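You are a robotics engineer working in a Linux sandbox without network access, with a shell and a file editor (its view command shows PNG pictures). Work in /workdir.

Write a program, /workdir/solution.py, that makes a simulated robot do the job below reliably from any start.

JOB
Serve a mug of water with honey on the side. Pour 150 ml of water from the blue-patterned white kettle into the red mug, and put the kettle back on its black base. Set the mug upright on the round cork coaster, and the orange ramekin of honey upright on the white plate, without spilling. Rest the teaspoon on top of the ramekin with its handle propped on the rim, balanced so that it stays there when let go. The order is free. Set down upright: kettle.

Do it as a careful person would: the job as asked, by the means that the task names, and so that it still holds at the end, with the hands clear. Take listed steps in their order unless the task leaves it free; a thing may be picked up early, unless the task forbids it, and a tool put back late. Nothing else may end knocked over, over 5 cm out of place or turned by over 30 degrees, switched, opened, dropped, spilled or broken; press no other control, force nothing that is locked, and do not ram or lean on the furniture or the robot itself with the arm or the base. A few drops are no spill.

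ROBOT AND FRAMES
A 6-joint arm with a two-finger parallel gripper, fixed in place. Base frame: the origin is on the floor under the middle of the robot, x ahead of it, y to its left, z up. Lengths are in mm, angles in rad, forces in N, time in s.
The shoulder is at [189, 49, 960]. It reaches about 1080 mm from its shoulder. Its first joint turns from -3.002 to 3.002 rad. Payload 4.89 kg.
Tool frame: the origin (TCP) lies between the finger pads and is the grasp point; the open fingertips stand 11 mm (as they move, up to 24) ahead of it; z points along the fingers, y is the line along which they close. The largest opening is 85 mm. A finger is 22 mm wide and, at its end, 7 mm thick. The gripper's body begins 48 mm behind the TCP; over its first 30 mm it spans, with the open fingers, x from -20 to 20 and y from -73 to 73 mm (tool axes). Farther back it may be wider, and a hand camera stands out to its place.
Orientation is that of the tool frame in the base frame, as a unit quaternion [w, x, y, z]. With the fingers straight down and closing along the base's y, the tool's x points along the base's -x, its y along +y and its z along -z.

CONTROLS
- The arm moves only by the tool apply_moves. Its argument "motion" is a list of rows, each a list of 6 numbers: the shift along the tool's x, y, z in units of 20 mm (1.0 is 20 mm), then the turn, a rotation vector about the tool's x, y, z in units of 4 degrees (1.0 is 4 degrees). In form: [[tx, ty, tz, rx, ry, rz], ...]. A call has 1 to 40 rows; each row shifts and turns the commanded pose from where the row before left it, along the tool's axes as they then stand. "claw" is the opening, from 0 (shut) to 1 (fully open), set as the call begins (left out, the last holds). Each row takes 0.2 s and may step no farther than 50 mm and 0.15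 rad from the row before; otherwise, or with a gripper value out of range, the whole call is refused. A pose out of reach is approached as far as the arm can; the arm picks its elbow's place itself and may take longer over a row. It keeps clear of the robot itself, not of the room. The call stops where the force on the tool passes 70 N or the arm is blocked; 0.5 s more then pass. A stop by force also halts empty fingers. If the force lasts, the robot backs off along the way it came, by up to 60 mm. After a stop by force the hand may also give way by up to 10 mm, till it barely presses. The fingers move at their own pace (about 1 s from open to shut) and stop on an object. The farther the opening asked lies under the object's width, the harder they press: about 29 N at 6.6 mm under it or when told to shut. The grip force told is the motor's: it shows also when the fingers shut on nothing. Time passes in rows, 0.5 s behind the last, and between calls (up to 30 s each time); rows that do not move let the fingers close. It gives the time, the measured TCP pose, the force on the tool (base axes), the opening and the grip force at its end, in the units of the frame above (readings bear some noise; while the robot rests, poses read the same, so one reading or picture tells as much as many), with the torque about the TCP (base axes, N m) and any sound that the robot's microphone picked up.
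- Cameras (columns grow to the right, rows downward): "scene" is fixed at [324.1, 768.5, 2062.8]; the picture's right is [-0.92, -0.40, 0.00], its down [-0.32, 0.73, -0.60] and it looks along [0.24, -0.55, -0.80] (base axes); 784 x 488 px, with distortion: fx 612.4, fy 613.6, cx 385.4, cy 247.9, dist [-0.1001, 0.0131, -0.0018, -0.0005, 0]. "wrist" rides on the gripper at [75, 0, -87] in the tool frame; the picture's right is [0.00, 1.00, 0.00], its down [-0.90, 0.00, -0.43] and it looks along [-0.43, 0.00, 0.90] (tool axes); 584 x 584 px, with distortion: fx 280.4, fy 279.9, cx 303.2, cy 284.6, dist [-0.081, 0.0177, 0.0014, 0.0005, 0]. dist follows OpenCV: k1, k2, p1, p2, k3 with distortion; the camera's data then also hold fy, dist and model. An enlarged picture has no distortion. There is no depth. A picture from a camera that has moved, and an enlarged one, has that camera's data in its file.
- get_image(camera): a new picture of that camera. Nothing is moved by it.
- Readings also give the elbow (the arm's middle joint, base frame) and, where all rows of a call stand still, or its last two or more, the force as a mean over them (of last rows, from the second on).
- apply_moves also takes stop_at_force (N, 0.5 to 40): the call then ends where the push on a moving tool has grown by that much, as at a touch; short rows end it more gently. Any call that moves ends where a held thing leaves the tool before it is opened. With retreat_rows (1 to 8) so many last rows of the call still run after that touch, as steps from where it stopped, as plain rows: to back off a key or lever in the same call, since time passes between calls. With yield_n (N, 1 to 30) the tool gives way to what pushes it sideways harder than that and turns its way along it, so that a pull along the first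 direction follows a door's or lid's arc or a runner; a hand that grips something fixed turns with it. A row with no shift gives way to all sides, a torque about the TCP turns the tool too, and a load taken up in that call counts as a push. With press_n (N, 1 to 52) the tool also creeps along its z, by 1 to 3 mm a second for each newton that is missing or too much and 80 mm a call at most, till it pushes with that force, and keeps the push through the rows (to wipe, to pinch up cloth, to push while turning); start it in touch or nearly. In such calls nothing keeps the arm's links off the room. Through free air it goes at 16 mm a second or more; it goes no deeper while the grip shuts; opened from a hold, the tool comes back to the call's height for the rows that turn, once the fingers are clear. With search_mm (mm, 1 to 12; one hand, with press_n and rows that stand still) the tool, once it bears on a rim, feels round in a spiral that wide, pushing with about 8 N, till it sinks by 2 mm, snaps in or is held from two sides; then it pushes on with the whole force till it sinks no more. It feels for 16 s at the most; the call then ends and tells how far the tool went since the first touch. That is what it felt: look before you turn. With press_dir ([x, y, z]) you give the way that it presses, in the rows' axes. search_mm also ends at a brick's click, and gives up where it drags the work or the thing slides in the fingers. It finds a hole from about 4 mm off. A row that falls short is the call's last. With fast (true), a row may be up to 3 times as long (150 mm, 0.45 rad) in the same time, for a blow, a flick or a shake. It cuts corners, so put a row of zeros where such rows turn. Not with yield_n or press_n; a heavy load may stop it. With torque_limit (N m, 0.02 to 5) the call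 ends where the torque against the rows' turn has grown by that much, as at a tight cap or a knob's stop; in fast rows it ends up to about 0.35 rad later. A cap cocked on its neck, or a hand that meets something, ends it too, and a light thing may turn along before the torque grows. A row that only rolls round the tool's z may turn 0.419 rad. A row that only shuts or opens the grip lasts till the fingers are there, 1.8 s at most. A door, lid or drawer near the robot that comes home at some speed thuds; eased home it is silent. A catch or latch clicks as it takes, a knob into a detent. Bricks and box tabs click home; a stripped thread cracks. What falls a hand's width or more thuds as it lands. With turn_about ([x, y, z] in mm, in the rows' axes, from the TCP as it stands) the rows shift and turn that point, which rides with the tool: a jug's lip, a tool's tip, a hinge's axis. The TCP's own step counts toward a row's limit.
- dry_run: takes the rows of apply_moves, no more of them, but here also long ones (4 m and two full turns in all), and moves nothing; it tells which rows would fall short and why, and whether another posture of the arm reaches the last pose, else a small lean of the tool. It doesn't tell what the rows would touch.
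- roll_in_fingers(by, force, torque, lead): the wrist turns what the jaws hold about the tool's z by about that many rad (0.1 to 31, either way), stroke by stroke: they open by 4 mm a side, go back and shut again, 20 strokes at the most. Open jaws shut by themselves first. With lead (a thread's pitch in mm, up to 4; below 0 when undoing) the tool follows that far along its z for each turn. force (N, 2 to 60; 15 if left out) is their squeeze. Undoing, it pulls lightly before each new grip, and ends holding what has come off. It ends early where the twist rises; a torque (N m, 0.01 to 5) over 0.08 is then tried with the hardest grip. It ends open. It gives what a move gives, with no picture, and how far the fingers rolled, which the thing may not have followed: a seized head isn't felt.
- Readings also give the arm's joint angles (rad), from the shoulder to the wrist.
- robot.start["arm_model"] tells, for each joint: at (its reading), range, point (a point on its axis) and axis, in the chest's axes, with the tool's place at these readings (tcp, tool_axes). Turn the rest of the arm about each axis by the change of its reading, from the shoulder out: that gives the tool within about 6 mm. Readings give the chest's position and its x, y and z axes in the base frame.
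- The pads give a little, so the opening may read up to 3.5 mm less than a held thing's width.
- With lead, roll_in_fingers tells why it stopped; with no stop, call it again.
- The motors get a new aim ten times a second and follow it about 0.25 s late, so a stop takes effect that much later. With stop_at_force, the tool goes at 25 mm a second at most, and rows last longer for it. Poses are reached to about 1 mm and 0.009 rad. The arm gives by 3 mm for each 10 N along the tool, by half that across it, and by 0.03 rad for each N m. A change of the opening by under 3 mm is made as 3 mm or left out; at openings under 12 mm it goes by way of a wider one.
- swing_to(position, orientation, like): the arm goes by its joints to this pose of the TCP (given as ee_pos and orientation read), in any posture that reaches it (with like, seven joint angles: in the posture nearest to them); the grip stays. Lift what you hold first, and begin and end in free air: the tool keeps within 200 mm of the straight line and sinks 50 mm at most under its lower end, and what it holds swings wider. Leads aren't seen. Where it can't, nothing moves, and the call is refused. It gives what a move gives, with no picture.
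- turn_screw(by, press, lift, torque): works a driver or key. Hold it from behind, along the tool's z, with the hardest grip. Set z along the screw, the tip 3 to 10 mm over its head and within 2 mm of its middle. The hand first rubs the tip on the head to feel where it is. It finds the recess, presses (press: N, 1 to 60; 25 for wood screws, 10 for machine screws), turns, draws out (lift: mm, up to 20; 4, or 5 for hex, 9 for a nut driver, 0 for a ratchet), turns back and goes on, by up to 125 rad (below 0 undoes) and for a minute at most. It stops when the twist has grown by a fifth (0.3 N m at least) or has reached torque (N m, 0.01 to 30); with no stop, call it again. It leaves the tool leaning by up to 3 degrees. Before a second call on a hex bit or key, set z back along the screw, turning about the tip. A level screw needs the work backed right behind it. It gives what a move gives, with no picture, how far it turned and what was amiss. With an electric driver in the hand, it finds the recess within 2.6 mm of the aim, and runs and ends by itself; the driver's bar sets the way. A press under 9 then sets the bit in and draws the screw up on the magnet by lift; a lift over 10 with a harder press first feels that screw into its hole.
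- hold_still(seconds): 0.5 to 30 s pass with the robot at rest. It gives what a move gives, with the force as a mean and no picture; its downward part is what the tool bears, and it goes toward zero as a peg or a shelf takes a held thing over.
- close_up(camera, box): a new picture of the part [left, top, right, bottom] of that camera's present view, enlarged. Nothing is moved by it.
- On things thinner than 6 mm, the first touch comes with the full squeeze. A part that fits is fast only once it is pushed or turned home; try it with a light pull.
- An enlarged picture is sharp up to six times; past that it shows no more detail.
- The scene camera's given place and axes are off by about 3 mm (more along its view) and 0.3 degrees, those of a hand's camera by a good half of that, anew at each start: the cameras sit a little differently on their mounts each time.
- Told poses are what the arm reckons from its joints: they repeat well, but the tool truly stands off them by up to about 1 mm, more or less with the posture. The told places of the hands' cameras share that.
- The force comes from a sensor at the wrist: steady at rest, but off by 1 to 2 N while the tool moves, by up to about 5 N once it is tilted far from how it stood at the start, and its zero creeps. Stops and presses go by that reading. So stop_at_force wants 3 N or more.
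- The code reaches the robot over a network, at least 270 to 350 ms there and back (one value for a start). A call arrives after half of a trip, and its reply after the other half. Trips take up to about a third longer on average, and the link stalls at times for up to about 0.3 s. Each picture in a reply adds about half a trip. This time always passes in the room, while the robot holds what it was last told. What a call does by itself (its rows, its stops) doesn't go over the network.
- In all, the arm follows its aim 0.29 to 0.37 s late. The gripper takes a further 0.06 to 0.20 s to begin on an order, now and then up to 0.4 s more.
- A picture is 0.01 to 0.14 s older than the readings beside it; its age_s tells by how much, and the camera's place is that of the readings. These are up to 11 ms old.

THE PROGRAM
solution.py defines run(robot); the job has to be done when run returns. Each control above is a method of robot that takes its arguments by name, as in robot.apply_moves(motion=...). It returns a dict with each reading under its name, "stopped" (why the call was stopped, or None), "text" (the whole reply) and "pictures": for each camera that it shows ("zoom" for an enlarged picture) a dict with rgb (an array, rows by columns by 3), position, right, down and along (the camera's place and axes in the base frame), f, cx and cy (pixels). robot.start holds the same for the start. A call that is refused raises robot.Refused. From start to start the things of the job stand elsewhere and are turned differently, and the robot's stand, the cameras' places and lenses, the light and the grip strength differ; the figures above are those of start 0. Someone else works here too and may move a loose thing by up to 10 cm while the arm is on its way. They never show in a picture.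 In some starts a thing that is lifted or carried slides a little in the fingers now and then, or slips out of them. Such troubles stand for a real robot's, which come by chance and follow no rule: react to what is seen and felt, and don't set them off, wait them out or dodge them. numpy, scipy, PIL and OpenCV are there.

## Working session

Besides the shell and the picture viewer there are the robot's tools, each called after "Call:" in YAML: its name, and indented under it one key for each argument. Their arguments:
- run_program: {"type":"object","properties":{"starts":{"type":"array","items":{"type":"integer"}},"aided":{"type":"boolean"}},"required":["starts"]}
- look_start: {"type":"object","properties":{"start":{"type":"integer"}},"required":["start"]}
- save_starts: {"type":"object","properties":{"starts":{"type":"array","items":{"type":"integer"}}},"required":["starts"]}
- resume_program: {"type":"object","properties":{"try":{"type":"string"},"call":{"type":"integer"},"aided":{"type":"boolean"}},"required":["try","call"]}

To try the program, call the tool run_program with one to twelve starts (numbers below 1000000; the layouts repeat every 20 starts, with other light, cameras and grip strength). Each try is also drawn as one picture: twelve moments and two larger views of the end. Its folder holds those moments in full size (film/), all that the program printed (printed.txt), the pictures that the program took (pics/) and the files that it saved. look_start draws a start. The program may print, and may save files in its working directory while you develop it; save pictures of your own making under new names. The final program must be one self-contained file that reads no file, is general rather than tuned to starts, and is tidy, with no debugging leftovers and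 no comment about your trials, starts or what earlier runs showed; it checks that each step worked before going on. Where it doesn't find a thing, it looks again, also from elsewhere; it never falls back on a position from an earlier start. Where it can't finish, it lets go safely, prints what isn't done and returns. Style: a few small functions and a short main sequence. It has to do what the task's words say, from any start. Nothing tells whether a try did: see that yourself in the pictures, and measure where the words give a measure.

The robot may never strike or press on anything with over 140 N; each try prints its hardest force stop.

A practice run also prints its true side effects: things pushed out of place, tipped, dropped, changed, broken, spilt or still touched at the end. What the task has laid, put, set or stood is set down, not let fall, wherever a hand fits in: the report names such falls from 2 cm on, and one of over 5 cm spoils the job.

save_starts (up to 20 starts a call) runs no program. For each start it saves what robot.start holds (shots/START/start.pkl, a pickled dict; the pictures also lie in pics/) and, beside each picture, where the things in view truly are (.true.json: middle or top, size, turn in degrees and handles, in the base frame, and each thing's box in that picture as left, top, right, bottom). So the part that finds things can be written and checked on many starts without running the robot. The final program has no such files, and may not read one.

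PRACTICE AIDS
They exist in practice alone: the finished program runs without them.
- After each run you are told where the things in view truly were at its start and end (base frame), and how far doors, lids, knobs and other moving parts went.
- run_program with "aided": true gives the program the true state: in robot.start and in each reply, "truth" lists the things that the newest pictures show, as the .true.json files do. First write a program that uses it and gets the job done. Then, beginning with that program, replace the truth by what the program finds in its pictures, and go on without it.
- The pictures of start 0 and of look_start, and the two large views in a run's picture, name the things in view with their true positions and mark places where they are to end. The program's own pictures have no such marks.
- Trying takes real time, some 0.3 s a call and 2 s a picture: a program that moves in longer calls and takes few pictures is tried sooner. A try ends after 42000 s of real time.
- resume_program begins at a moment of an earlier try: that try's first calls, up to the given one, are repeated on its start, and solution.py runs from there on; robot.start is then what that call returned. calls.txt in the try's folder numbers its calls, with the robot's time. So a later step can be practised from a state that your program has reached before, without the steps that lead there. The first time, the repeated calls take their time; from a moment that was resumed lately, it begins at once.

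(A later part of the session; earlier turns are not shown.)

```bash
cd /workdir && wc -l src/* && cat src/a_geometry.py src/b_vision.py
```

```text
   95 src/a_geometry.py
  125 src/b_vision.py
   43 src/c_spoon.py
   77 src/d_kettle_vision.py
  168 src/e_arm.py
   95 src/f_find.py
  130 src/g_carry.py
  189 src/h_pour.py
   49 src/z_main.py
  971 total
"""Serve a mug of water with honey on the side.

Lengths are in mm and angles in degrees. A pose is a 4 x 4 matrix in the robot's base frame.
A thing's own frame has its origin under its middle; x points to the spout, or to the spoon's bowl.
"""
from itertools import product

import cv2
import numpy as np
from numpy.linalg import inv, norm
from scipy.optimize import least_squares
from scipy.spatial.transform import Rotation

COUNTER = 915
WANTED_ML = 150

# Radius and height of each thing, and the height at which it bears another.
SIZE = {"mug": (40, 93), "ramekin": (42, 41), "coaster": (48, 6), "plate": (85, 22),
        "spoon": (70, 8), "base": (89, 22)}
SEAT = {"coaster": 6, "plate": 5, "base": 16, "ramekin": 41}


class Trouble(Exception):
    """A step did not work."""


# ---------------------------------------------------------------- geometry

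def shift(x, y, z):
    pose = np.eye(4)
    pose[:3, 3] = x, y, z
    return pose


def spin(axis, degrees):
    pose = np.eye(4)
    pose[:3, :3] = Rotation.from_euler(axis, degrees, degrees=True).as_matrix()
    return pose


def nudged(pose, pivot, by):
    """The pose shifted along its own axes, and turned by a rotation vector about one of its points."""
    nudge = shift(*np.add(pivot, by[:3]))
    nudge[:3, :3] = Rotation.from_rotvec(by[3:], degrees=True).as_matrix()
    return pose @ nudge @ shift(*np.negative(pivot))


def put(pose, points):
    """Points given in the frame of a pose, in the frame outside it."""
    return np.asarray(points, float) @ pose[:3, :3].T + pose[:3, 3]


def bearing(vector):
    return np.degrees(np.arctan2(vector[1], vector[0]))


def raised(pose, height):
    return shift(0, 0, height) @ pose


def apart(one, other):
    """The level distance between two poses."""
    return norm(one[:2, 3] - other[:2, 3])


def outward(pose):
    """The bearing of a pose from the robot's first joint."""
    return bearing(pose[:2, 3] - [60, 0])


def tilt_of(pose):
    return np.degrees(np.arccos(min(1.0, pose[2, 2])))


def circle(radius, z, count):
    angles = np.arange(count) * 2 * np.pi / count
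    return np.c_[radius * np.cos(angles), radius * np.sin(angles), np.full(count, z)]


def in_steps(poses, length, degrees):
    """The way through the poses, without the first, in steps of at most this length and turn."""
    for start, end in zip(poses, poses[1:]):
        way = end[:3, 3] - start[:3, 3]
        turn = Rotation.from_matrix(end[:3, :3] @ start[:3, :3].T).as_rotvec()
        count = int(max(norm(way) / length, np.degrees(norm(turn)) / degrees)) + 1
        for part in np.arange(1, count + 1) / count:
            pose = shift(*(start[:3, 3] + part * way))
            pose[:3, :3] = Rotation.from_rotvec(part * turn).as_matrix() @ start[:3, :3]
            yield pose


def ramp(value, low, high):
    return np.clip((value - low) / (high - low), 0, 1)


# ---------------------------------------------------------------- pictures

class View:
    """A picture with its camera. Colours are logarithms, relative to the picture's usual grey."""

    def __init__(self, picture, grey=None):
        self.eye = np.array(picture["position"], float)
        self.axes = np.array([picture["right"], picture["down"], picture["along"]], float)
        self.focal = np.array([picture["f"], picture.get("fy", picture["f"])])
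        self.middle = np.array([picture["cx"], picture["cy"]])
        self.lens = np.array(picture.get("dist", np.zeros(5)), float)
        rgb = np.log(picture["rgb"].astype(np.float32) + 4)
        colour = np.dstack([rgb[..., 0] - rgb[..., 1], rgb[..., 1] - rgb[..., 2], rgb[..., 1]])
        lit = colour[..., 2] > np.percentile(colour[..., 2], 80) - 0.8
        self.grey = np.median(colour[lit], axis=0) if grey is None else grey
        self.colour = colour - self.grey

    def pixels(self, points):
        x, y, depth = np.moveaxis((points - self.eye) @ self.axes.T, -1, 0)
        x, y = (np.clip(v / np.maximum(depth, 1), -1.6, 1.6) for v in (x, y))
        k1, k2, p1, p2, k3 = self.lens
        r2 = x * x + y * y
        gain = 1 + r2 * (k1 + r2 * (k2 + r2 * k3))
        bent = np.stack([x * gain + 2 * p1 * x * y + p2 * (r2 + 2 * x * x),
                         y * gain + 2 * p2 * x * y + p1 * (r2 + 2 * y * y)], axis=-1)
        return bent * self.focal + self.middle

    def rays(self, pixels):
        if not len(pixels):
            return np.zeros((0, 3))
        flat = ((pixels - self.middle) / self.focal).reshape(-1, 1, 2)
        flat = cv2.undistortPoints(flat, np.eye(3), self.lens).reshape(-1, 2)
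        rays = np.c_[flat, np.ones(len(flat))] @ self.axes
        return rays / norm(rays, axis=1, keepdims=True)

    def sample(self, points, grain):
        """Red over green, green over blue and brightness at a grid of points; NaN out of view."""
        distance = norm(points.reshape(-1, 3).mean(axis=0) - self.eye)
        smooth = cv2.GaussianBlur(self.colour, (0, 0), max(0.3, 0.5 * grain * self.focal[0] / distance))
        seen = cv2.remap(smooth, self.pixels(points).astype(np.float32), None, cv2.INTER_LINEAR,
                         borderValue=(np.nan,) * 3)
        return np.moveaxis(seen, -1, 0)

    def from_above(self, centre, z, cells, grain):
        """The level plane at height z as a map: rows run along y, columns along x."""
        offsets = np.arange(-cells, cells + 1) * grain
        x, y = np.meshgrid(centre[0] + offsets, centre[1] + offsets)
        return self.sample(np.dstack([x, y, np.full_like(x, z)]), grain)


def mug_rim(rg, gb, light, at):
    red = rg - gb
    return ramp(at(red, 38.5) - at(red, 33.5), 0.06, 0.25) * ramp(at(red, 38.5), 0.05, 0.2)


def ramekin_rim(rg, gb, light, at):
    warm = rg + gb
    honey = cv2.dilate(np.nan_to_num(ramp(gb - rg, 0.25, 0.45)), np.ones((9, 9)))
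    return ramp(at(rg, 39.5) - at(rg, 34.5), 0.03, 0.2) * ramp(at(warm, 39.5), 0.1, 0.4) * at(honey, 18).max(axis=0)


def coaster_edge(rg, gb, light, at):
    cork = ramp(np.hypot(rg - 0.24, gb - 0.34), 0.2, 0.09)
    return at(cork, 46) * at(cork, 41) * ramp(at(gb, 46) - at(gb, 50), 0.03, 0.25)


def plate_band(rg, gb, light, at):
    line = np.minimum(at(light, 73.5), at(light, 81.5)) - at(light, 77.5)
    return np.maximum(ramp(line, 0.03, 0.25), 0.5 * ramp(at(light, 82) - at(light, 88), 0.1, 0.3)) \
        * ramp(at(light, 68), -0.1, 0.1) * ramp(at(rg, 68), 0.15, 0.08)


def base_edge(rg, gb, light, at):
    return ramp(at(light, 91) - at(light, 87), 0.1, 0.8) * ramp(at(light, 80), -0.6, -0.9)


OUTLINE = {"mug": mug_rim, "ramekin": ramekin_rim, "coaster": coaster_edge, "plate": plate_band, "base": base_edge}


def best_circle(view, kind, near, reach, grain):
    """The place with the most of the thing's outline around it, and the share of the outline seen."""
    cells, border = int(reach / grain), int(95 / grain)
    width = 2 * cells + 1

    def at(image, radius):
        corners = np.rint(circle(radius / grain, 0, 48)).astype(int) + border
        return np.stack([image[y:y + width, x:x + width] for x, y, _ in corners])

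    colours = view.from_above(near, near[2] + SIZE[kind][1], cells + border, grain)
    score = np.nan_to_num(OUTLINE[kind](*colours, at)).mean(axis=0)
    row, column = np.unravel_index(score.argmax(), score.shape)
    rows, columns = np.nonzero(score >= 0.92 * score.max())
    peak = np.hypot(rows - row, columns - column) * grain < 5
    place = near + grain * np.array([columns[peak].mean() - cells, rows[peak].mean() - cells, 0])
    return shift(*place), score.max()


def mug_turn(view, mug):
    """The bearing of the mug's handle: where there is most red beside the mug; else behind it."""
    turns = bearing(mug[:3, 3] - view.eye) + np.arange(0, 360, 10)
    points = np.array([put(mug @ spin("z", turn), [(52, 0, 80), (62, 0, 78), (70, 0, 70), (76, 0, 58)])
                       for turn in turns])
    rg, gb, _ = view.sample(points, 2)
    ways = np.linspace(points, view.eye, 120) - mug[:3, 3]
    by_body = ((norm(ways[..., :2], axis=-1) < 44) & (ways[..., 2] < 96)).any(axis=0)
    beyond = np.linspace(points, 2 * points - view.eye, 120) - mug[:3, 3]
    by_body |= ((norm(beyond[..., :2], axis=-1) < 44) & (beyond[..., 2] > 0)).any(axis=0)
    red = ((rg - gb > 0.15) & (rg > 0.3) & ~by_body).sum(axis=1)
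    red = 2 * red + np.roll(red, 1) + np.roll(red, -1)
    return turns[red.argmax()]


def water_in(view, mug):
    """The water in the mug in ml, from the blue-grey band on its far wall; 0 if none is seen."""
    depths = np.arange(-10, 84, 0.25)
    far = shift(*mug[:3, 3]) @ spin("z", bearing(mug[:3, 3] - view.eye))
    wall = np.stack([put(far @ spin("z", turn), [(36.4, 0, 93 - depth) for depth in depths])
                     for turn in range(-20, 21, 2)], axis=1)
    rg, gb, _ = np.median(np.nan_to_num(view.sample(wall, 0.5)), axis=2)
    step = np.r_[-np.ones(8), 0, np.ones(8)] / 8
    rim = np.convolve(rg, step, "same")[:80].argmax()
    band = np.convolve(rg + gb, step, "same") * (depths > depths[rim] + 8) * (depths < 81)
    return 4.14 * (89.3 - depths[band.argmax()] + depths[rim]) if band.max() > 0.08 else 0
```

```bash
cd /workdir && cat src/c_spoon.py src/d_kettle_vision.py src/e_arm.py
```

```text
def edge_map(view, near, z, cells, grain):
    """Sharp edges in a level plane, as complex numbers of twice their direction."""
    fine = int(round(grain / 0.5))
    light = view.from_above(near, z, cells * fine, 0.5)[2]
    slope = cv2.Sobel(light, cv2.CV_32F, 1, 0) / 4 + 1j * cv2.Sobel(light, cv2.CV_32F, 0, 1) / 4
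    slope = np.nan_to_num(slope)
    edges = slope ** 2 / (np.abs(slope) ** 2 + 0.04 ** 2)
    edges = cv2.GaussianBlur(np.dstack([edges.real, edges.imag]), (0, 0), 0.4 + 0.5 * fine)[::fine, ::fine]
    return edges[..., 0] + 1j * edges[..., 1]


def spoon_outline():
    """The two sides of the handle and the two halves of the bowl, as points and the way they face."""
    x = np.linspace(-64, 4, 10)
    side = x + 1j * np.interp(x, [-66, 6], [5.7, 2.9])
    angles = np.linspace(0.1, 2.75, 10)
    half = 50 + 19.3 * np.cos(angles) + 13.3j * np.sin(angles)
    facing = np.exp(2j * np.arctan2(19.3 * np.sin(angles), 13.3 * np.cos(angles)))
    return [(side, -1), (side.conj(), -1)], [(half, facing), (half.conj(), facing.conj())]


def best_spoon(view, near, reach, grain, yaws):
    """The pose in which the spoon's outline meets the most edges, and how well it does."""
    cells, border = int(reach / grain), int(75 / grain)
    width = 2 * cells + 1
    maps = [edge_map(view, near, near[2] + z, cells + border, grain) for z in (2.3, 7.5)]

    def match(edges, points, facing, turn):
        corners = np.round(points * turn / grain) + border * (1 + 1j)
        weights = np.conj(facing * turn ** 2 * np.ones(len(points))).astype(np.complex64)
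        total = sum(edges[int(c.imag):, int(c.real):][:width, :width] * w for c, w in zip(corners, weights))
        return np.maximum(total.real / len(points), 0)

    best = (-1, 0, 0, 0)
    for yaw in yaws:
        turn = np.exp(1j * np.radians(yaw))
        handle, bowl = ([match(edges, *line, turn) for line in lines] for edges, lines in zip(maps, spoon_outline()))
        score = np.cbrt((handle[0] + handle[1]) / 2 * bowl[0] * bowl[1])
        best = max(best, (score.max(), *np.unravel_index(score.argmax(), score.shape), yaw))
    score, row, column, yaw = best
    return shift(*(near + grain * np.array([column - cells, row - cells, 0]))) @ spin("z", yaw), score




# The kettle is a cone with three rows of ten blue diamonds. Its handle's middle line, as (x, z):
HANDLE = np.array([(-94, 160), (-109, 155), (-123, 133), (-127, 107), (-122, 84), (-113, 64), (-97, 53)])
DIAMOND = np.array([26.9j, 13.9 + 2j, 8.5 - 10.6j, -15.2j])
SPOUT = np.array([125, 0, 168])


def coloured_rays(view):
    """Rays to an even sample of the deep blue pixels, of the pale ones beside them, and of all pale ones."""
    rg, gb, light = np.moveaxis(cv2.GaussianBlur(view.colour, (0, 0), 0.7), -1, 0)
    blue = (rg + gb < -0.4) & (rg < -0.12) & (light > -2)
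    pale = (rg + gb > -0.15) & (light > -0.9)
    beside = pale & (cv2.dilate(blue.astype(np.uint8), np.ones((7, 7))) > 0)
    drawn = np.random.default_rng(0).random(blue.shape) < min(500 / (blue.sum() + 1), 0.3)
    return [view.rays(np.argwhere(drawn & kind)[:, ::-1]) for kind in (blue, beside, pale)]


def off_pattern(kettle, eye, rays):
    """How far each ray misses the blue pattern of a kettle in this pose; below zero inside it."""
    start, rays = put(inv(kettle), eye), rays @ kettle[:3, :3]
    radius, slope = 81.1 - 0.075 * start[2], -0.075 * rays[:, 2]
    a = rays[:, 0] ** 2 + rays[:, 1] ** 2 - slope ** 2
    b = rays[:, :2] @ start[:2] - radius * slope
    c = start[:2] @ start[:2] - radius ** 2
    x, y, z = (start + rays * ((-b - np.sqrt(np.maximum(b * b - a * c, 0))) / a)[:, None]).T
    around = np.degrees(np.arctan2(y, x))
    spot = 1.27 * np.abs((around + [[0], [18], [0]]) % 36 - 18) + 1j * (z - [[41], [89.1], [137.2]])
    miss = np.abs(spot) - 4.5
    for corner, side in zip(DIAMOND, np.diff(DIAMOND)):
        miss = np.minimum(miss, np.abs(spot - corner - side * np.clip(((spot - corner) / side).real, 0, 1)) - 1.6)
    miss = miss.min(axis=0)
    miss = np.maximum(miss, 2 * ramp(z, 148, 152) - 2)      # the top row lacks its tips
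    facing = np.clip(-(x * rays[:, 0] + y * rays[:, 1]) / np.hypot(x, y), 0.3, 1)
    return miss * facing + np.maximum(np.hypot(x, y) - 81.1 + 0.075 * z, 0)


def best_kettle(view, guesses, pivot=(0, 0, 90), doubt=(20, 20, 10, 3, 3, 8)):
    """The kettle's pose, fitted from the best of the guesses; None if the pattern is not seen.

    The doubt is how far a guess may be off: in mm along the kettle's axes, and in degrees around them at the pivot.
    """
    middle = put(guesses[0], [0, 0, 90]) - view.eye
    blue, beside, pale = (rays[norm(np.cross(rays, middle), axis=1) < 140] for rays in coloured_rays(view))
    if len(blue) < 60:
        return None

    def misfit(x, guess, scale, others):
        miss = off_pattern(nudged(guess, pivot, x * doubt), view.eye, np.vstack([blue, others]))
        miss = np.maximum(np.r_[miss[:len(blue)], -miss[len(blue):]] + 0.3, 0)
        return np.r_[np.sqrt(np.log1p((miss / scale) ** 2) * 200 / len(blue)), x]

    def fitted(guess):
        x = np.zeros(6)
        for scale, others in ((6, beside[:0]), (1.5, beside)):
            x = least_squares(misfit, x, args=(guess, scale, others), ftol=1e-3).x
        return nudged(guess, pivot, x * doubt)

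    def agreement(kettle):
        """High if the blue lies on the pattern, and nothing pale does."""
        right = np.sum(off_pattern(kettle, view.eye, blue) < 0.7)
        return right / (len(blue) + np.sum(off_pattern(kettle, view.eye, pale) < -0.3))

    kettle = max(map(fitted, guesses), key=agreement)
    return kettle if agreement(kettle) > 0.5 else None


def handle_seen(view, kettle):
    """How much of the handle's outline is seen where a kettle in this pose has it."""
    line = np.insert(HANDLE, 1, 0, axis=1)
    line = put(kettle, np.concatenate([np.linspace(a, b, 4, endpoint=False) for a, b in zip(line, line[1:])]))
    across = np.cross(np.gradient(line, axis=0), line - view.eye)
    across /= norm(across, axis=1, keepdims=True)
    light = view.sample(line[:, None] + across[:, None] * np.arange(-14, 15)[:, None], 1)[2]
    slope = np.diff(np.nan_to_num(light), axis=1)
    edges = np.abs((slope / (np.abs(slope) + 0.02)).mean(axis=0))
    return np.minimum(edges[:11], edges[15:26]).max()


# ---------------------------------------------------------------- the arm

JOINTS = [0, 1, 3, 4, 5, 6]
CAMERA = np.array([75, 0, -87])
HUB = shift(560, -50, 1130) @ spin("y", 180)

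# The hand and the tall things as balls (x, y, z, radius).
HAND = np.array([(75, 0, -90, 28), (-45, 0, -105, 28), (0, 40, -55, 26), (0, -40, -55, 26)])
FINGERS = np.array([(0, 0, 2, 22)])
BALLS = {"mug": [(0, 0, 40, 42), (55, 0, 55, 30), *((*point, 22) for point in circle(20, 73, 6))],
         "ramekin": [(*point, 22) for point in circle(22, 20, 6)],
         "spoon": [(60, 0, 10, 10), (-60, 0, 10, 10)],
         "kettle": [(0, 0, 45, 88), (0, 0, 135, 80), (-95, 0, 110, 48), (95, 0, 75, 22), (120, 0, 160, 16)]}

# The kitchen as boxes, from the kettle's base in its corner: x to the left wall, y away from the right one.
FAR = 3000
ROOM = np.array([((-415, -FAR, 0), (FAR, FAR, COUNTER)),        # left counter
                 ((-FAR, -FAR, 0), (FAR, 425, COUNTER)),        # right counter
                 ((225, -FAR, 0), (FAR, FAR, FAR)),             # left wall
                 ((-FAR, -FAR, 0), (FAR, -205, FAR)),           # right wall
                 ((-380, -FAR, 1355), (FAR, 120, FAR)),         # wall cabinet
                 ((-FAR, -FAR, 1080), (-430, -120, FAR)),       # curtains
                 ((-1050, -FAR, 900), (-880, 110, 1400))])      # tap


def balls_at(pose, balls):
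    balls = np.array(balls, float)
    return np.c_[put(pose, balls[:, :3]), balls[:, 3]]


class Arm:
    """The robot, with what it knows of the room and of the things in it."""

    def __init__(self, robot):
        self.robot = robot
        self.note(robot.start)
        self.zero, self.limits, self.points, self.axes = (
            np.array(robot.start["arm_model"][key])[JOINTS] for key in ("at", "range", "point", "axis"))
        self.points = self.points + robot.start["chest position"]
        self.tool = self.pose
        self.room = None        # the frame of ROOM
        self.things = {}        # where each thing was last seen or put
        self.held = None        # the name of the thing in the hand
        self.in_hand = None     # its pose in the tool frame

    def note(self, reading):
        w, x, y, z = reading["orientation"]
        self.pose = shift(*reading["ee_pos"])
        self.pose[:3, :3] = Rotation.from_quat([x, y, z, w]).as_matrix()
        self.joints = np.array(reading["joint angles"])[JOINTS]
        self.gripping = reading["finger_gap"] > 0.8 and reading["finger_force"] > 8
        self.stopped = reading["stopped"]

    def links(self, joints):
        """The tool's pose at these joint angles, and a point and the axis of each joint."""
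        turns = Rotation.from_rotvec(self.axes * (joints - self.zero)[:, None]).as_matrix()
        pose, points, axes = np.eye(4), [], []
        for point, axis, turn in zip(self.points, self.axes, turns):
            points.append(put(pose, point))
            axes.append(pose[:3, :3] @ axis)
            step = shift(*(point - turn @ point))
            step[:3, :3] = turn
            pose = pose @ step
        return pose @ self.tool, np.array(points), np.array(axes)

    def solve(self, goal, joints):
        """The nearby joint angles for a pose; None near a joint's limit or a singular posture."""
        for _ in range(12):
            pose, points, axes = self.links(joints)
            error = np.r_[goal[:3, 3] - pose[:3, 3], 300 * Rotation.from_matrix(goal[:3, :3] @ pose[:3, :3].T).as_rotvec()]
            if norm(error) < 1:
                inside = (self.limits[:, 0] + 0.1 < joints).all() and (joints < self.limits[:, 1] - 0.1).all()
                return joints if inside and joints[2] > 0.3 and abs(np.sin(joints[4])) > 0.2 else None
            slopes = np.c_[np.cross(axes, pose[:3, 3] - points), 300 * axes].T
            joints = joints + np.clip(np.linalg.lstsq(slopes, error, rcond=None)[0], -0.4, 0.4)
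        return None

    def gaps(self, joints, touching):
        """The least distance of the arm, with its load, from each part of the room and each tall thing."""
        pose, (_, shoulder, elbow, wrist1, wrist2, _), axes = self.links(joints)
        side, wrist3 = axes[1], put(pose, [0, 0, -242])
        rods = [(shoulder, elbow + 131 * side, 58), (elbow + 140 * side, elbow, 65), (elbow, wrist1, 45),
                (wrist1 - 20 * side, wrist2, 46), (wrist2 + 25 * axes[4], wrist3, 46),
                (put(pose, [0, 0, -262]), put(pose, [0, 0, -90]), 46)]
        arm = np.vstack([np.linspace([*a, r], [*b, r], 6) for a, b, r in rods] + [balls_at(pose, HAND)])
        load = [balls_at(pose @ self.in_hand, BALLS[self.held])] if self.held else []
        own = np.vstack([arm, balls_at(pose, FINGERS), *load])[:, None]
        inside = put(inv(self.room), own[..., :3])
        room = norm(inside - np.clip(inside, ROOM[:, 0], ROOM[:, 1]), axis=2) - own[..., 3]
        room[len(arm):, :2] = np.inf    # fingers and load may come down to the counter
        gaps = list(room.min(axis=0))
        for name in self.things.keys() & BALLS.keys() - {self.held, touching}:
            other = balls_at(self.things[name], BALLS[name])
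            gaps.append((norm(own[..., :3] - other[:, :3], axis=2) - own[..., 3] - other[:, 3]).min())
        return np.array(gaps)

    def risk(self, route, then, touching):
        """How much closer than 20 mm to things a route comes, with the poses that are to follow it."""
        joints, worst = self.joints, 0
        for poses, spared in (([self.pose, *route], None), ([route[-1], *then], touching)):
            for pose in in_steps(poses, 40, 10):
                joints = self.solve(pose, joints)
                if joints is None:
                    return np.inf
                worst = max(worst, norm(np.maximum(20 - self.gaps(joints, spared), 0)))
        return worst

    def travel(self, options, touching=None, speed=200, **extra):
        """Go by a clear route to the first pose of one of the options, and return that option.

        An option is a list of poses to be taken in turn. Earlier options are preferred.
        """
        best = (np.inf,)
        for rank, (goal, *then) in enumerate(options):
            low, high = sorted((self.pose[2, 3], goal[2, 3]))
            routes = [[goal]] + [[raised(pose, z - pose[2, 3]) for pose in (self.pose, goal)] + [goal]
                                 for z in (high, low, high + 70, high + 140)]
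            for detour, route in enumerate(routes):
                if 0.1 * rank + detour < best[0]:
                    cost = self.risk(route, then, touching) + 0.1 * rank + detour
                    best = min(best, (cost, route, [goal, *then]), key=lambda choice: choice[0])
        if best[0] > 35:
            raise Trouble("there is no clear way")
        self.move(*best[1], speed=speed, **extra)
        return best[2]

    def move(self, *poses, speed=100, turn=30, gap=None, touch=None):
        """Go straight through the poses at so many mm and degrees a second, or till a touch of so many N."""
        way = [self.pose, *in_steps([self.pose, *poses], speed / 5, turn / 5)]
        steps = [inv(a) @ b for a, b in zip(way, way[1:])]
        rows = np.array([[*step[:3, 3] / 20, *Rotation.from_matrix(step[:3, :3]).as_rotvec(degrees=True) / 4]
                         for step in steps]).tolist()
        options = ({} if gap is None else {"claw": gap / 85}) | ({"stop_at_force": touch} if touch else {})
        for first in range(0, len(rows), 40):
            self.note(self.robot.apply_moves(motion=rows[first:first + 40], **options))
            if self.stopped:
                break
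        if not touch and (self.stopped or norm(self.pose[:3, 3] - poses[-1][:3, 3]) > 12):
            raise Trouble(f"the arm fell short: {self.stopped}")

    def grip(self, gap):
        self.note(self.robot.apply_moves(motion=[[0] * 6] * 4, claw=gap / 85))

    def swing(self, joints):
        """Change the arm's posture, in free air."""
        pose = self.links(joints)[0]
        x, y, z, w = Rotation.from_matrix(pose[:3, :3]).as_quat().tolist()
        self.note(self.robot.swing_to(position=pose[:3, 3].tolist(), orientation=[w, x, y, z],
                                      like=np.insert(joints, 2, 0).tolist()))

    def weigh(self, seconds):
        """The load on the wrist as ml of water, and the time."""
        reading = self.robot.hold_still(seconds=seconds)
        self.note(reading)
        return -102 * reading["mean force"][2], reading["time"]

    def look(self, camera="wrist"):
        return View(self.robot.get_image(camera=camera)["pictures"][camera])

    def enlarge(self, view, point, radius, camera="wrist"):
        """A new picture of the part of a view around a point."""
        size = view.colour.shape[1::-1]
        half = min(1.2 * radius * view.focal[0] / norm(point - view.eye), min(size) / 2)
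        middle = np.clip(view.pixels(point), half, np.subtract(size, half))
        box = np.r_[middle - half, middle + half].astype(int).tolist()
        return View(self.robot.close_up(camera=camera, box=box)["pictures"]["zoom"], view.grey)
```

```bash
cd /workdir && cat src/f_find.py src/g_carry.py src/h_pour.py src/z_main.py
```

```text
# ---------------------------------------------------------------- finding things

LEAST_SCORE = {"mug": 0.3, "ramekin": 0.25, "coaster": 0.25, "plate": 0.3, "base": 0.3, "spoon": 0.52}

# Places, from the kettle's corner, over which the hand's camera covers the counter.
SWEEP = [(-520, -150), (-520, 110), (-280, 110), (-280, -150), (-560, -400), (-520, 370), (-280, 370)]


def spot(view, name, near, reach):
    """The thing's pose within reach of a place, if the picture shows it there."""
    if name == "spoon":
        pose, _ = best_spoon(view, near[:3, 3], reach, 1.5, range(0, 360, 3))
        pose, score = best_spoon(view, pose[:3, 3], 4, 0.5, bearing(pose[:, 0]) + np.arange(-4, 4.1, 0.5))
    else:
        pose, _ = best_circle(view, name, near[:3, 3], reach, 1.5)
        pose, score = best_circle(view, name, pose[:3, 3], 5, 0.5)
    if score < LEAST_SCORE[name]:
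        return None
    return pose @ spin("z", mug_turn(view, pose)) if name == "mug" else pose


def look_at(arm, name, near, slant=8):
    """Bring the hand's camera over a thing's place, so many degrees off the vertical, and take a picture."""
    top = shift(*near[:3, 3]) @ shift(0, 0, SIZE[name][1])
    arm.travel([top @ spin("z", outward(top) + turn) @ spin("y", 180 - slant - pitch) @ shift(0, 0, -distance)
                @ spin("y", 8) @ shift(*-CAMERA)]
               for pitch, distance, turn in product((0, 20, 40), (290, 230), (0, 40, -40)))
    return arm.look()


def scene_guess(view, name):
    return best_circle(view, name, np.array([680, 0, COUNTER]), 480, 2)[0]


def places_to_look(arm, name):
    """Where the thing was last seen, where the scene camera has it, and then everywhere."""
    if name in arm.things:
        yield arm.things[name]
    if name in OUTLINE:
        yield scene_guess(arm.look("scene"), name)
    for x, y in SWEEP:
        yield shift(*arm.room[:2, 3] + (x, y), COUNTER)


def find(arm, name):
    for near in places_to_look(arm, name):
        pose = spot(look_at(arm, name, near), name, near, 140)
        if pose is not None and apart(pose, near) > 50:
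            pose = spot(look_at(arm, name, pose), name, pose, 30)
        if pose is not None:
            arm.things[name] = pose
            return pose
    raise Trouble(f"the {name} is not to be seen")


def standing(kettle):
    """The nearest pose in which the kettle is upright at the height of its base."""
    return shift(*kettle[:2, 3], COUNTER + SEAT["base"]) @ spin("z", bearing(kettle[:, 0]))


def spot_kettle(arm):
    """The kettle's pose, if the hand's camera shows its pattern and its handle."""
    view = arm.look()
    rays = coloured_rays(view)[0]
    if not len(rays):
        return None
    ray = rays[(rays @ rays.T > 0.99).sum(axis=0).argmax()]
    ray = np.median(rays[rays @ ray > 0.97], axis=0)
    view = arm.enlarge(view, view.eye + 500 * ray, 170)
    kettle = best_kettle(view, [standing(shift(*(view.eye + distance * ray))) @ spin("z", turn)
                                for distance, turn in product(range(400, 800, 50), (0, 12, 24))])
    if kettle is None:
        return None
    turns = [kettle @ spin("z", turn) for turn in range(0, 360, 36)]
    turns = [pose for pose in turns if pose[:3, 0] @ ray > -0.7]
    *_, (second, _), (best, pose) = sorted(((handle_seen(view, pose), pose) for pose in turns), key=lambda p: p[0])
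    return standing(pose) if best > max(0.3, 1.25 * second) else None


def find_kettle(arm):
    """Find the kettle, and with it the corner of the room."""
    for y, turn in ((0, 0), (200, -20), (-150, 15), (0, 45), (0, -45)):
        pose = shift(0, y, 0) @ HUB @ spin("z", -turn) @ spin("y", -60)
        if arm.room is None:
            arm.move(pose, speed=200, gap=30)
        else:
            arm.travel([[pose]])
        kettle = spot_kettle(arm)
        if kettle is not None:
            arm.things["kettle"] = kettle
            arm.room = shift(*kettle[:2, 3], 0) @ spin("z", 45)
            return
    raise Trouble("the kettle is not to be seen")


# ---------------------------------------------------------------- carrying the mug, the ramekin and the spoon

TURNS = (0, 30, -30, 60, -60, 85, -85)      # of the hand, from straight away from the robot
CARRY_HEIGHT = {"mug": 30, "ramekin": 32, "spoon": 66}
# How wide the fingers open for each thing, and how far they draw back to be clear of it.
OPEN = {"mug": (30, 55), "ramekin": (30, 45), "spoon": (20, 45), "kettle": (45, 70)}
RIM = {"mug": (38.3, 79, 0), "ramekin": (39.5, 41.5, 15)}       # radius and height of the pinch, lean of the wall
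SPOON_SEAT = shift(-10.5, 0, 0)     # on the ramekin: the bowl on one side of the rim, the handle on the other


def grips(name, thing):
    """Poses of the hand astride a rim, away from any handle, or astride the spoon's neck."""
    if name == "spoon":
        for turn in sorted((0, 180), key=lambda turn: -np.cos(np.radians(bearing(thing[:, 0]) + turn - outward(thing)))):
            yield thing @ shift(16, 0, 25) @ spin("z", turn) @ spin("y", 180)
        return
    radius, height, lean = RIM[name]
    for pitch, turn, side in product((0, 20, 35), TURNS, (1, -1)):
        pinch = shift(*thing[:3, 3]) @ spin("z", outward(thing) + turn) @ shift(0, side * radius, height)
        if name != "mug" or (inv(thing) @ pinch)[0, 3] < 5:
            yield pinch @ spin("x", -side * lean) @ spin("y", 180 - pitch) @ shift(0, 0, -10)


def pick_up(arm, name):
    thing = find(arm, name)
    _, grip = arm.travel(([raised(grip, 52), grip] for grip in grips(name, thing)), touching=name, gap=30)
    now = spot(arm.look(), name, thing, 6)
    if now is None:
        raise Trouble(f"the {name} has moved")
    change = now @ inv(thing) if name == "spoon" else shift(*(now - thing)[:3, 3])
    arm.things[name], arm.held = change @ thing, name
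    if name == "spoon":
        arm.move(raised(change @ grip, 10), touch=5, gap=20)
        arm.move(raised(change @ grip, -8), speed=8, touch=4)
        arm.move(raised(arm.pose, 2))
    else:
        arm.move(raised(change @ grip, 35))
        arm.move(change @ grip, touch=6)
    if norm((inv(change @ grip) @ arm.pose)[:3, 3]) > 5:
        raise Trouble(f"the fingers did not get astride the {name}")
    arm.grip(0)
    arm.in_hand = inv(arm.pose) @ arm.things[name]
    arm.move(raised(arm.pose, COUNTER + CARRY_HEIGHT[name] - thing[2, 3]), speed=40)
    if not arm.gripping:
        raise Trouble(f"the {name} is not in the hand")


def ways_down(arm, place):
    """For each turn of the hand, its poses over a place and with the held thing standing there."""
    own_turn = bearing(-inv(arm.in_hand)[:, 0])
    for turn in TURNS:
        seat = SPOON_SEAT if arm.held == "spoon" else np.eye(4)
        down = shift(*place[:3, 3]) @ spin("z", outward(place) + turn - own_turn) @ seat @ inv(arm.in_hand)
        yield [raised(down, COUNTER + CARRY_HEIGHT[arm.held] - place[2, 3]), down]


def beside(arm, hand, place):
    """The hand's pose, shifted level till the camera sees a place past the thing that it holds."""
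    ray = hand[:3, :3] @ [-0.1, -arm.in_hand[1, 3] / 130, 1]
    eye = put(hand, CAMERA)
    return shift(*(place[:3, 3] - eye - ray * (place[2, 3] - eye[2]) / ray[2])) @ hand


def carry_to(arm, support):
    """Carry the held thing over its support, following that by sight; the pose in which to set it down."""
    rise = 0
    for _ in range(5):
        before = arm.things[support]
        place = raised(before, SEAT[support])
        _, over, down = arm.travel(([beside(arm, raised(over, rise), place), over, down]
                                    for over, down in ways_down(arm, place)), touching=support, speed=120)
        now = spot(arm.look(), support, before, 10 if rise == 0 else 130)
        if now is not None and apart(now, before) < 15:
            arm.things[support], change = now, shift(*(now - before)[:3, 3])
            arm.move(change @ over)
            return change @ down
        arm.things[support], rise = (before, rise + 70) if now is None else (now, 0)
    raise Trouble(f"the {support} is not to be seen")


def set_down(arm, down, force=4):
    """Lower the held thing till it is borne, and let go."""
    arm.move(raised(down, -10), speed=6 if arm.held == "spoon" else 12, touch=force)
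    if not (arm.stopped and arm.gripping):
        raise Trouble(f"the {arm.held} was not felt to land")
    arm.things[arm.held] = down @ arm.in_hand
    release(arm)


def release(arm):
    gap, back = OPEN[arm.held]
    arm.grip(gap)
    arm.held = None
    arm.move(arm.pose @ shift(0, 0, -back), speed=70)


def lies_on(arm, name, support):
    """Look whether the thing is in its place on the support."""
    view = look_at(arm, support, arm.things[support], slant=30 if support == "coaster" else 8)
    under = spot(view, support, arm.things[support], 12)
    thing = None if under is None else spot(view, name, raised(under, SEAT[support]), 25)
    if thing is None:
        return False
    arm.things[name], arm.things[support] = thing, under
    return apart(thing @ inv(SPOON_SEAT) if name == "spoon" else thing, under) < 10


def serve(arm, name, support):
    """Put a thing on its support, unless it is there."""
    if name in arm.things and apart(arm.things[name], arm.things[support]) < 30 and lies_on(arm, name, support):
        return
    find(arm, support)
    pick_up(arm, name)
    set_down(arm, carry_to(arm, support))
    if not lies_on(arm, name, support):
        raise Trouble(f"the {name} is not on the {support}")


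def bring_mug(arm):
    """Stand the mug on a free part of the counter where the arm has room to pour."""
    others = [(find(arm, "coaster"), 48), (arm.things["ramekin"], 80), (arm.things["plate"], 125)]
    sites = [arm.room @ shift(x, y, COUNTER) for x, y in ((0, 470), (50, 500), (70, 430), (-50, 430), (40, 590))]
    site = max(sites, key=lambda site: min(70, *(apart(site, other) - radius for other, radius in others)))
    if apart(find(arm, "mug"), site) > 50:
        pick_up(arm, "mug")
        set_down(arm, arm.travel(ways_down(arm, site), speed=120)[1])
        if apart(find(arm, "mug"), site) > 50:
            raise Trouble("the mug is not where it was put")


# ---------------------------------------------------------------- the kettle

PAST_KETTLE = np.array([-0.534, 0.413, 0.738])      # a line of sight of the hand's camera that stays free
SPOUT_TURNS = (105, 90, 120, 75, 135, 60, 45)
DRY_TILT = 48


def turn_wrist(arm, level):
    """Take the posture for a level hand, or that for a hand that points down."""
    if (arm.joints[4] < 0) != level:
        down = arm.solve(HUB, arm.zero)
        flipped = np.r_[down[:3], down[3] - np.pi / 2, -0.5, 0.8]
        arm.travel([[arm.links(down if level else flipped)[0]]])
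        arm.swing(flipped if level else down)


def track(arm):
    """Look how the kettle sits in the hand, for it swings and turns in the fingers."""
    pivot = inv(arm.in_hand)[:3, 3]
    guesses = [nudged(arm.pose @ arm.in_hand, pivot, (0, 0, 0, swing, tilt, swing))
               for tilt, swing in product((0, -12, 12, -24, 24), (0, 8, -8))]
    kettle = best_kettle(arm.look(), guesses, pivot, (2, 2, 4, 6, 8, 6))
    if kettle is None or not arm.gripping:
        raise Trouble("the kettle is not in the hand")
    arm.in_hand = inv(arm.pose) @ kettle
    return kettle


def steady(arm, goal):
    """Move till the kettle is seen to be in this pose."""
    for _ in range(5):
        arm.move(goal @ inv(arm.in_hand), speed=70, turn=15)
        error = inv(goal) @ track(arm)
        if norm(error[:3, 3]) < 3 and tilt_of(error) < 2:
            return


def handle_grips(kettle):
    """Level poses of the hand, low on the handle with one finger through it; askew ones need less reach."""
    for askew in (0, 5, 10, 15):
        yield kettle @ shift(-113.5, 0, 71.5) @ spin("z", askew) @ spin("y", 28) @ spin("x", 90) @ spin("z", 180) \
            @ shift(0, 0, -10)


def take_kettle(arm):
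    find_kettle(arm)
    turn_wrist(arm, level=True)
    before = arm.things["kettle"]
    _, grip, _ = arm.travel(([grip @ shift(0, 0, -70), grip, raised(grip, 60)] for grip in handle_grips(before)),
                            touching="kettle", gap=OPEN["kettle"][0])
    kettle = best_kettle(arm.look(), [before])
    if kettle is None or apart(kettle, before) > 25:
        raise Trouble("the kettle has moved")
    kettle = standing(kettle)
    grip = kettle @ inv(before) @ grip
    arm.things.update(kettle=kettle, base=raised(kettle, -SEAT["base"]))
    arm.held = "kettle"
    arm.move(grip @ shift(0, 0, -45))
    arm.move(grip, touch=8)
    if arm.stopped:
        raise Trouble("the fingers did not get astride the kettle's handle")
    arm.grip(0)
    arm.in_hand = inv(arm.pose) @ kettle
    arm.move(raised(arm.pose, 45), speed=20)
    track(arm)
    steady(arm, raised(kettle, 60))


def peek(arm, point, tilt, slope, height, turns):
    """Hold the kettle so that the camera sees a point past it, from this height and at least this steeply."""
    def hand_for(turn):
        for lean in range(0, 26, 5):
            hand = spin("z", turn) @ spin("x", lean) @ spin("y", tilt) @ inv(arm.in_hand)
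            ray = hand[:3, :3] @ PAST_KETTLE
            if -ray[2] > np.sin(np.radians(slope)):
                break
        return shift(*(point + ray * height / ray[2] - put(hand, CAMERA))) @ hand

    arm.travel(([hand_for(turn)] for turn in turns), speed=120, turn=18)
    track(arm)
    return arm.look()


def measure(arm):
    """Look into the mug with the kettle in the hand: where it stands, and how many ml it holds."""
    for _ in range(3):
        before = arm.things["mug"]
        view = peek(arm, put(before, [0, 0, 93]), DRY_TILT, 46, 340, SPOUT_TURNS)
        mug = spot(view, "mug", before, 130)
        if mug is not None and apart(mug, before) < 25:
            view = arm.enlarge(view, put(mug, [0, 0, 80]), 60)
            mug = spot(view, "mug", mug, 5)
            if mug is not None:
                return water_in(view, mug)
        if mug is not None:
            arm.things["mug"] = mug
    raise Trouble("the mug is not to be seen")


def pouring(arm, turn, tilt):
    """The hand's pose for the tilted kettle, with its spout as low over the mug as its body allows."""
    height = 93 + np.interp(tilt, [45, 55, 62, 70, 75], [135, 80, 32, 16, 12])
    kettle = shift(*arm.things["mug"][:3, 3]) @ spin("z", turn) @ shift(-14, 0, height) @ spin("y", tilt)
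    return kettle @ shift(*-SPOUT) @ inv(arm.in_hand)


def let_run(arm, amount):
    """Hold still while water runs, till this amount is out or the flow ebbs; how much has run.

    The scale's zero jumps with every move, so only changes at rest are used, and the flow
    is reckoned back to the end of the move and on to the next one.
    """
    readings = [arm.weigh(1), arm.weigh(1)]
    while True:
        loads, times = np.array(readings).T
        flows = -np.diff(loads) / np.diff(times)
        run = 2 * flows[0] + loads[0] - loads[-1] + 1.5 * flows[-1]
        if run + flows[-1] > amount or flows[-1] < 2.5:
            return run
        readings.append(arm.weigh(1))


def pour(arm, amount, tilt):
    """Tilt on from this tilt till about the amount has run, and tilt back; the tilt that was reached."""
    start, *_ = arm.travel(([pouring(arm, turn, angle) for angle in (DRY_TILT, 62, 80, 100)] for turn in SPOUT_TURNS),
                           touching="mug", speed=120, turn=18)
    turn = bearing((start @ arm.in_hand)[:, 1]) - 90
    for angle in np.arange(55, tilt - 3, 8):
        track(arm)
        arm.move(pouring(arm, turn, angle), speed=70, turn=15)
    poured = 0
    while poured < amount - 4 and tilt < 105:
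        track(arm)
        arm.move(pouring(arm, turn, tilt), speed=70, turn=15)
        run = let_run(arm, amount - poured)
        poured += run if poured or run > 8 else 0
        tilt += np.clip((amount - poured) / 40, 0.8, 2)
    arm.move(*(pouring(arm, turn, angle) for angle in (tilt - 8, min(tilt - 12, 62), DRY_TILT)), speed=100, turn=25)
    return tilt


def fill_mug(arm):
    """Pour in rounds, the first one short on purpose, and read the level in the mug after each."""
    tilt = 60
    for _ in range(6):
        missing = WANTED_ML - measure(arm)
        if missing < 7:
            return
        tilt = pour(arm, missing - 25 if missing > 60 else missing, tilt - 2)
    raise Trouble("the mug does not fill")


def right_kettle(arm):
    """Bring the kettle upright around the hand."""
    for _ in range(5):
        kettle = track(arm)
        if tilt_of(kettle) < 4:
            return
        goal = spin("z", bearing(kettle[:, 1]) - 90) @ spin("y", max(0, tilt_of(kettle) - 30)) @ inv(arm.in_hand)
        goal[:3, 3] = arm.pose[:3, 3]
        arm.travel(([raised(goal, rise)] for rise in (0, 60, 120)), speed=120, turn=15)


def return_kettle(arm):
    right_kettle(arm)
    base = arm.things["base"]
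    turn = bearing(base[:, 0])
    seen = spot(peek(arm, put(base, [0, 0, 22]), 0, 0, 210, (turn + 50, turn + 65, turn + 35)), "base", base, 110)
    if seen is not None and apart(seen, base) > 12:
        base = arm.things["base"] = seen @ spin("z", turn)
    homes = [raised(base, SEAT["base"]) @ spin("z", askew) for askew in (0, 8, 16, 24)]
    _, down = arm.travel(([raised(home, 55) @ inv(arm.in_hand), home @ inv(arm.in_hand)] for home in homes),
                         speed=120, turn=18)
    home = down @ arm.in_hand
    track(arm)
    steady(arm, raised(home, 25))
    set_down(arm, home @ inv(arm.in_hand), force=10)
    kettle = best_kettle(arm.look(), [home])
    if kettle is None or tilt_of(kettle) > 2.5 or apart(kettle, home) > 10:
        raise Trouble("the kettle does not stand on its base")
    turn_wrist(arm, level=False)


def serve_water(arm):
    take_kettle(arm)
    fill_mug(arm)
    return_kettle(arm)


# ---------------------------------------------------------------- the job

def let_go(arm):
    """Put back whatever is in the hand, and draw the hand away."""
    if arm.held == "kettle" and arm.gripping:
        return_kettle(arm)
    elif arm.held and arm.gripping:
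        down = arm.things[arm.held] @ inv(arm.in_hand)
        arm.travel([[raised(down, CARRY_HEIGHT[arm.held])]], speed=120)
        set_down(arm, down)
    elif arm.held:
        arm.things[arm.held] = arm.pose @ arm.in_hand
        arm.things[arm.held][2, 3] = COUNTER
        release(arm)
    turn_wrist(arm, level=False)


def attempt(arm, step, *names):
    """Do a step, starting it anew if it goes wrong; whether it got done."""
    for _ in range(4):
        try:
            let_go(arm)
            step(arm, *names)
            return True
        except (Trouble, arm.robot.Refused) as trouble:
            print(f"Trouble: {trouble}")
    return False


def survey(arm):
    view = View(arm.robot.start["pictures"]["scene"])
    arm.things = {name: scene_guess(view, name) for name in ("mug", "ramekin", "coaster", "plate")}
    find_kettle(arm)
    find(arm, "mug")


def run(robot):
    arm = Arm(robot)
    if not attempt(arm, survey):
        print("Not done: the whole job")
        return
    attempt(arm, serve, "ramekin", "plate")
    done = {"water in the mug, kettle on its base": attempt(arm, bring_mug) and attempt(arm, serve_water)}
    for name, support in (("mug", "coaster"), ("ramekin", "plate"), ("spoon", "ramekin")):
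        done[f"{name} on the {support}"] = attempt(arm, serve, name, support)
    attempt(arm, lambda arm: arm.travel([[HUB]]))
    print("Done" if all(done.values()) else "Not done: " + "; ".join(part for part in done if not done[part]))
```

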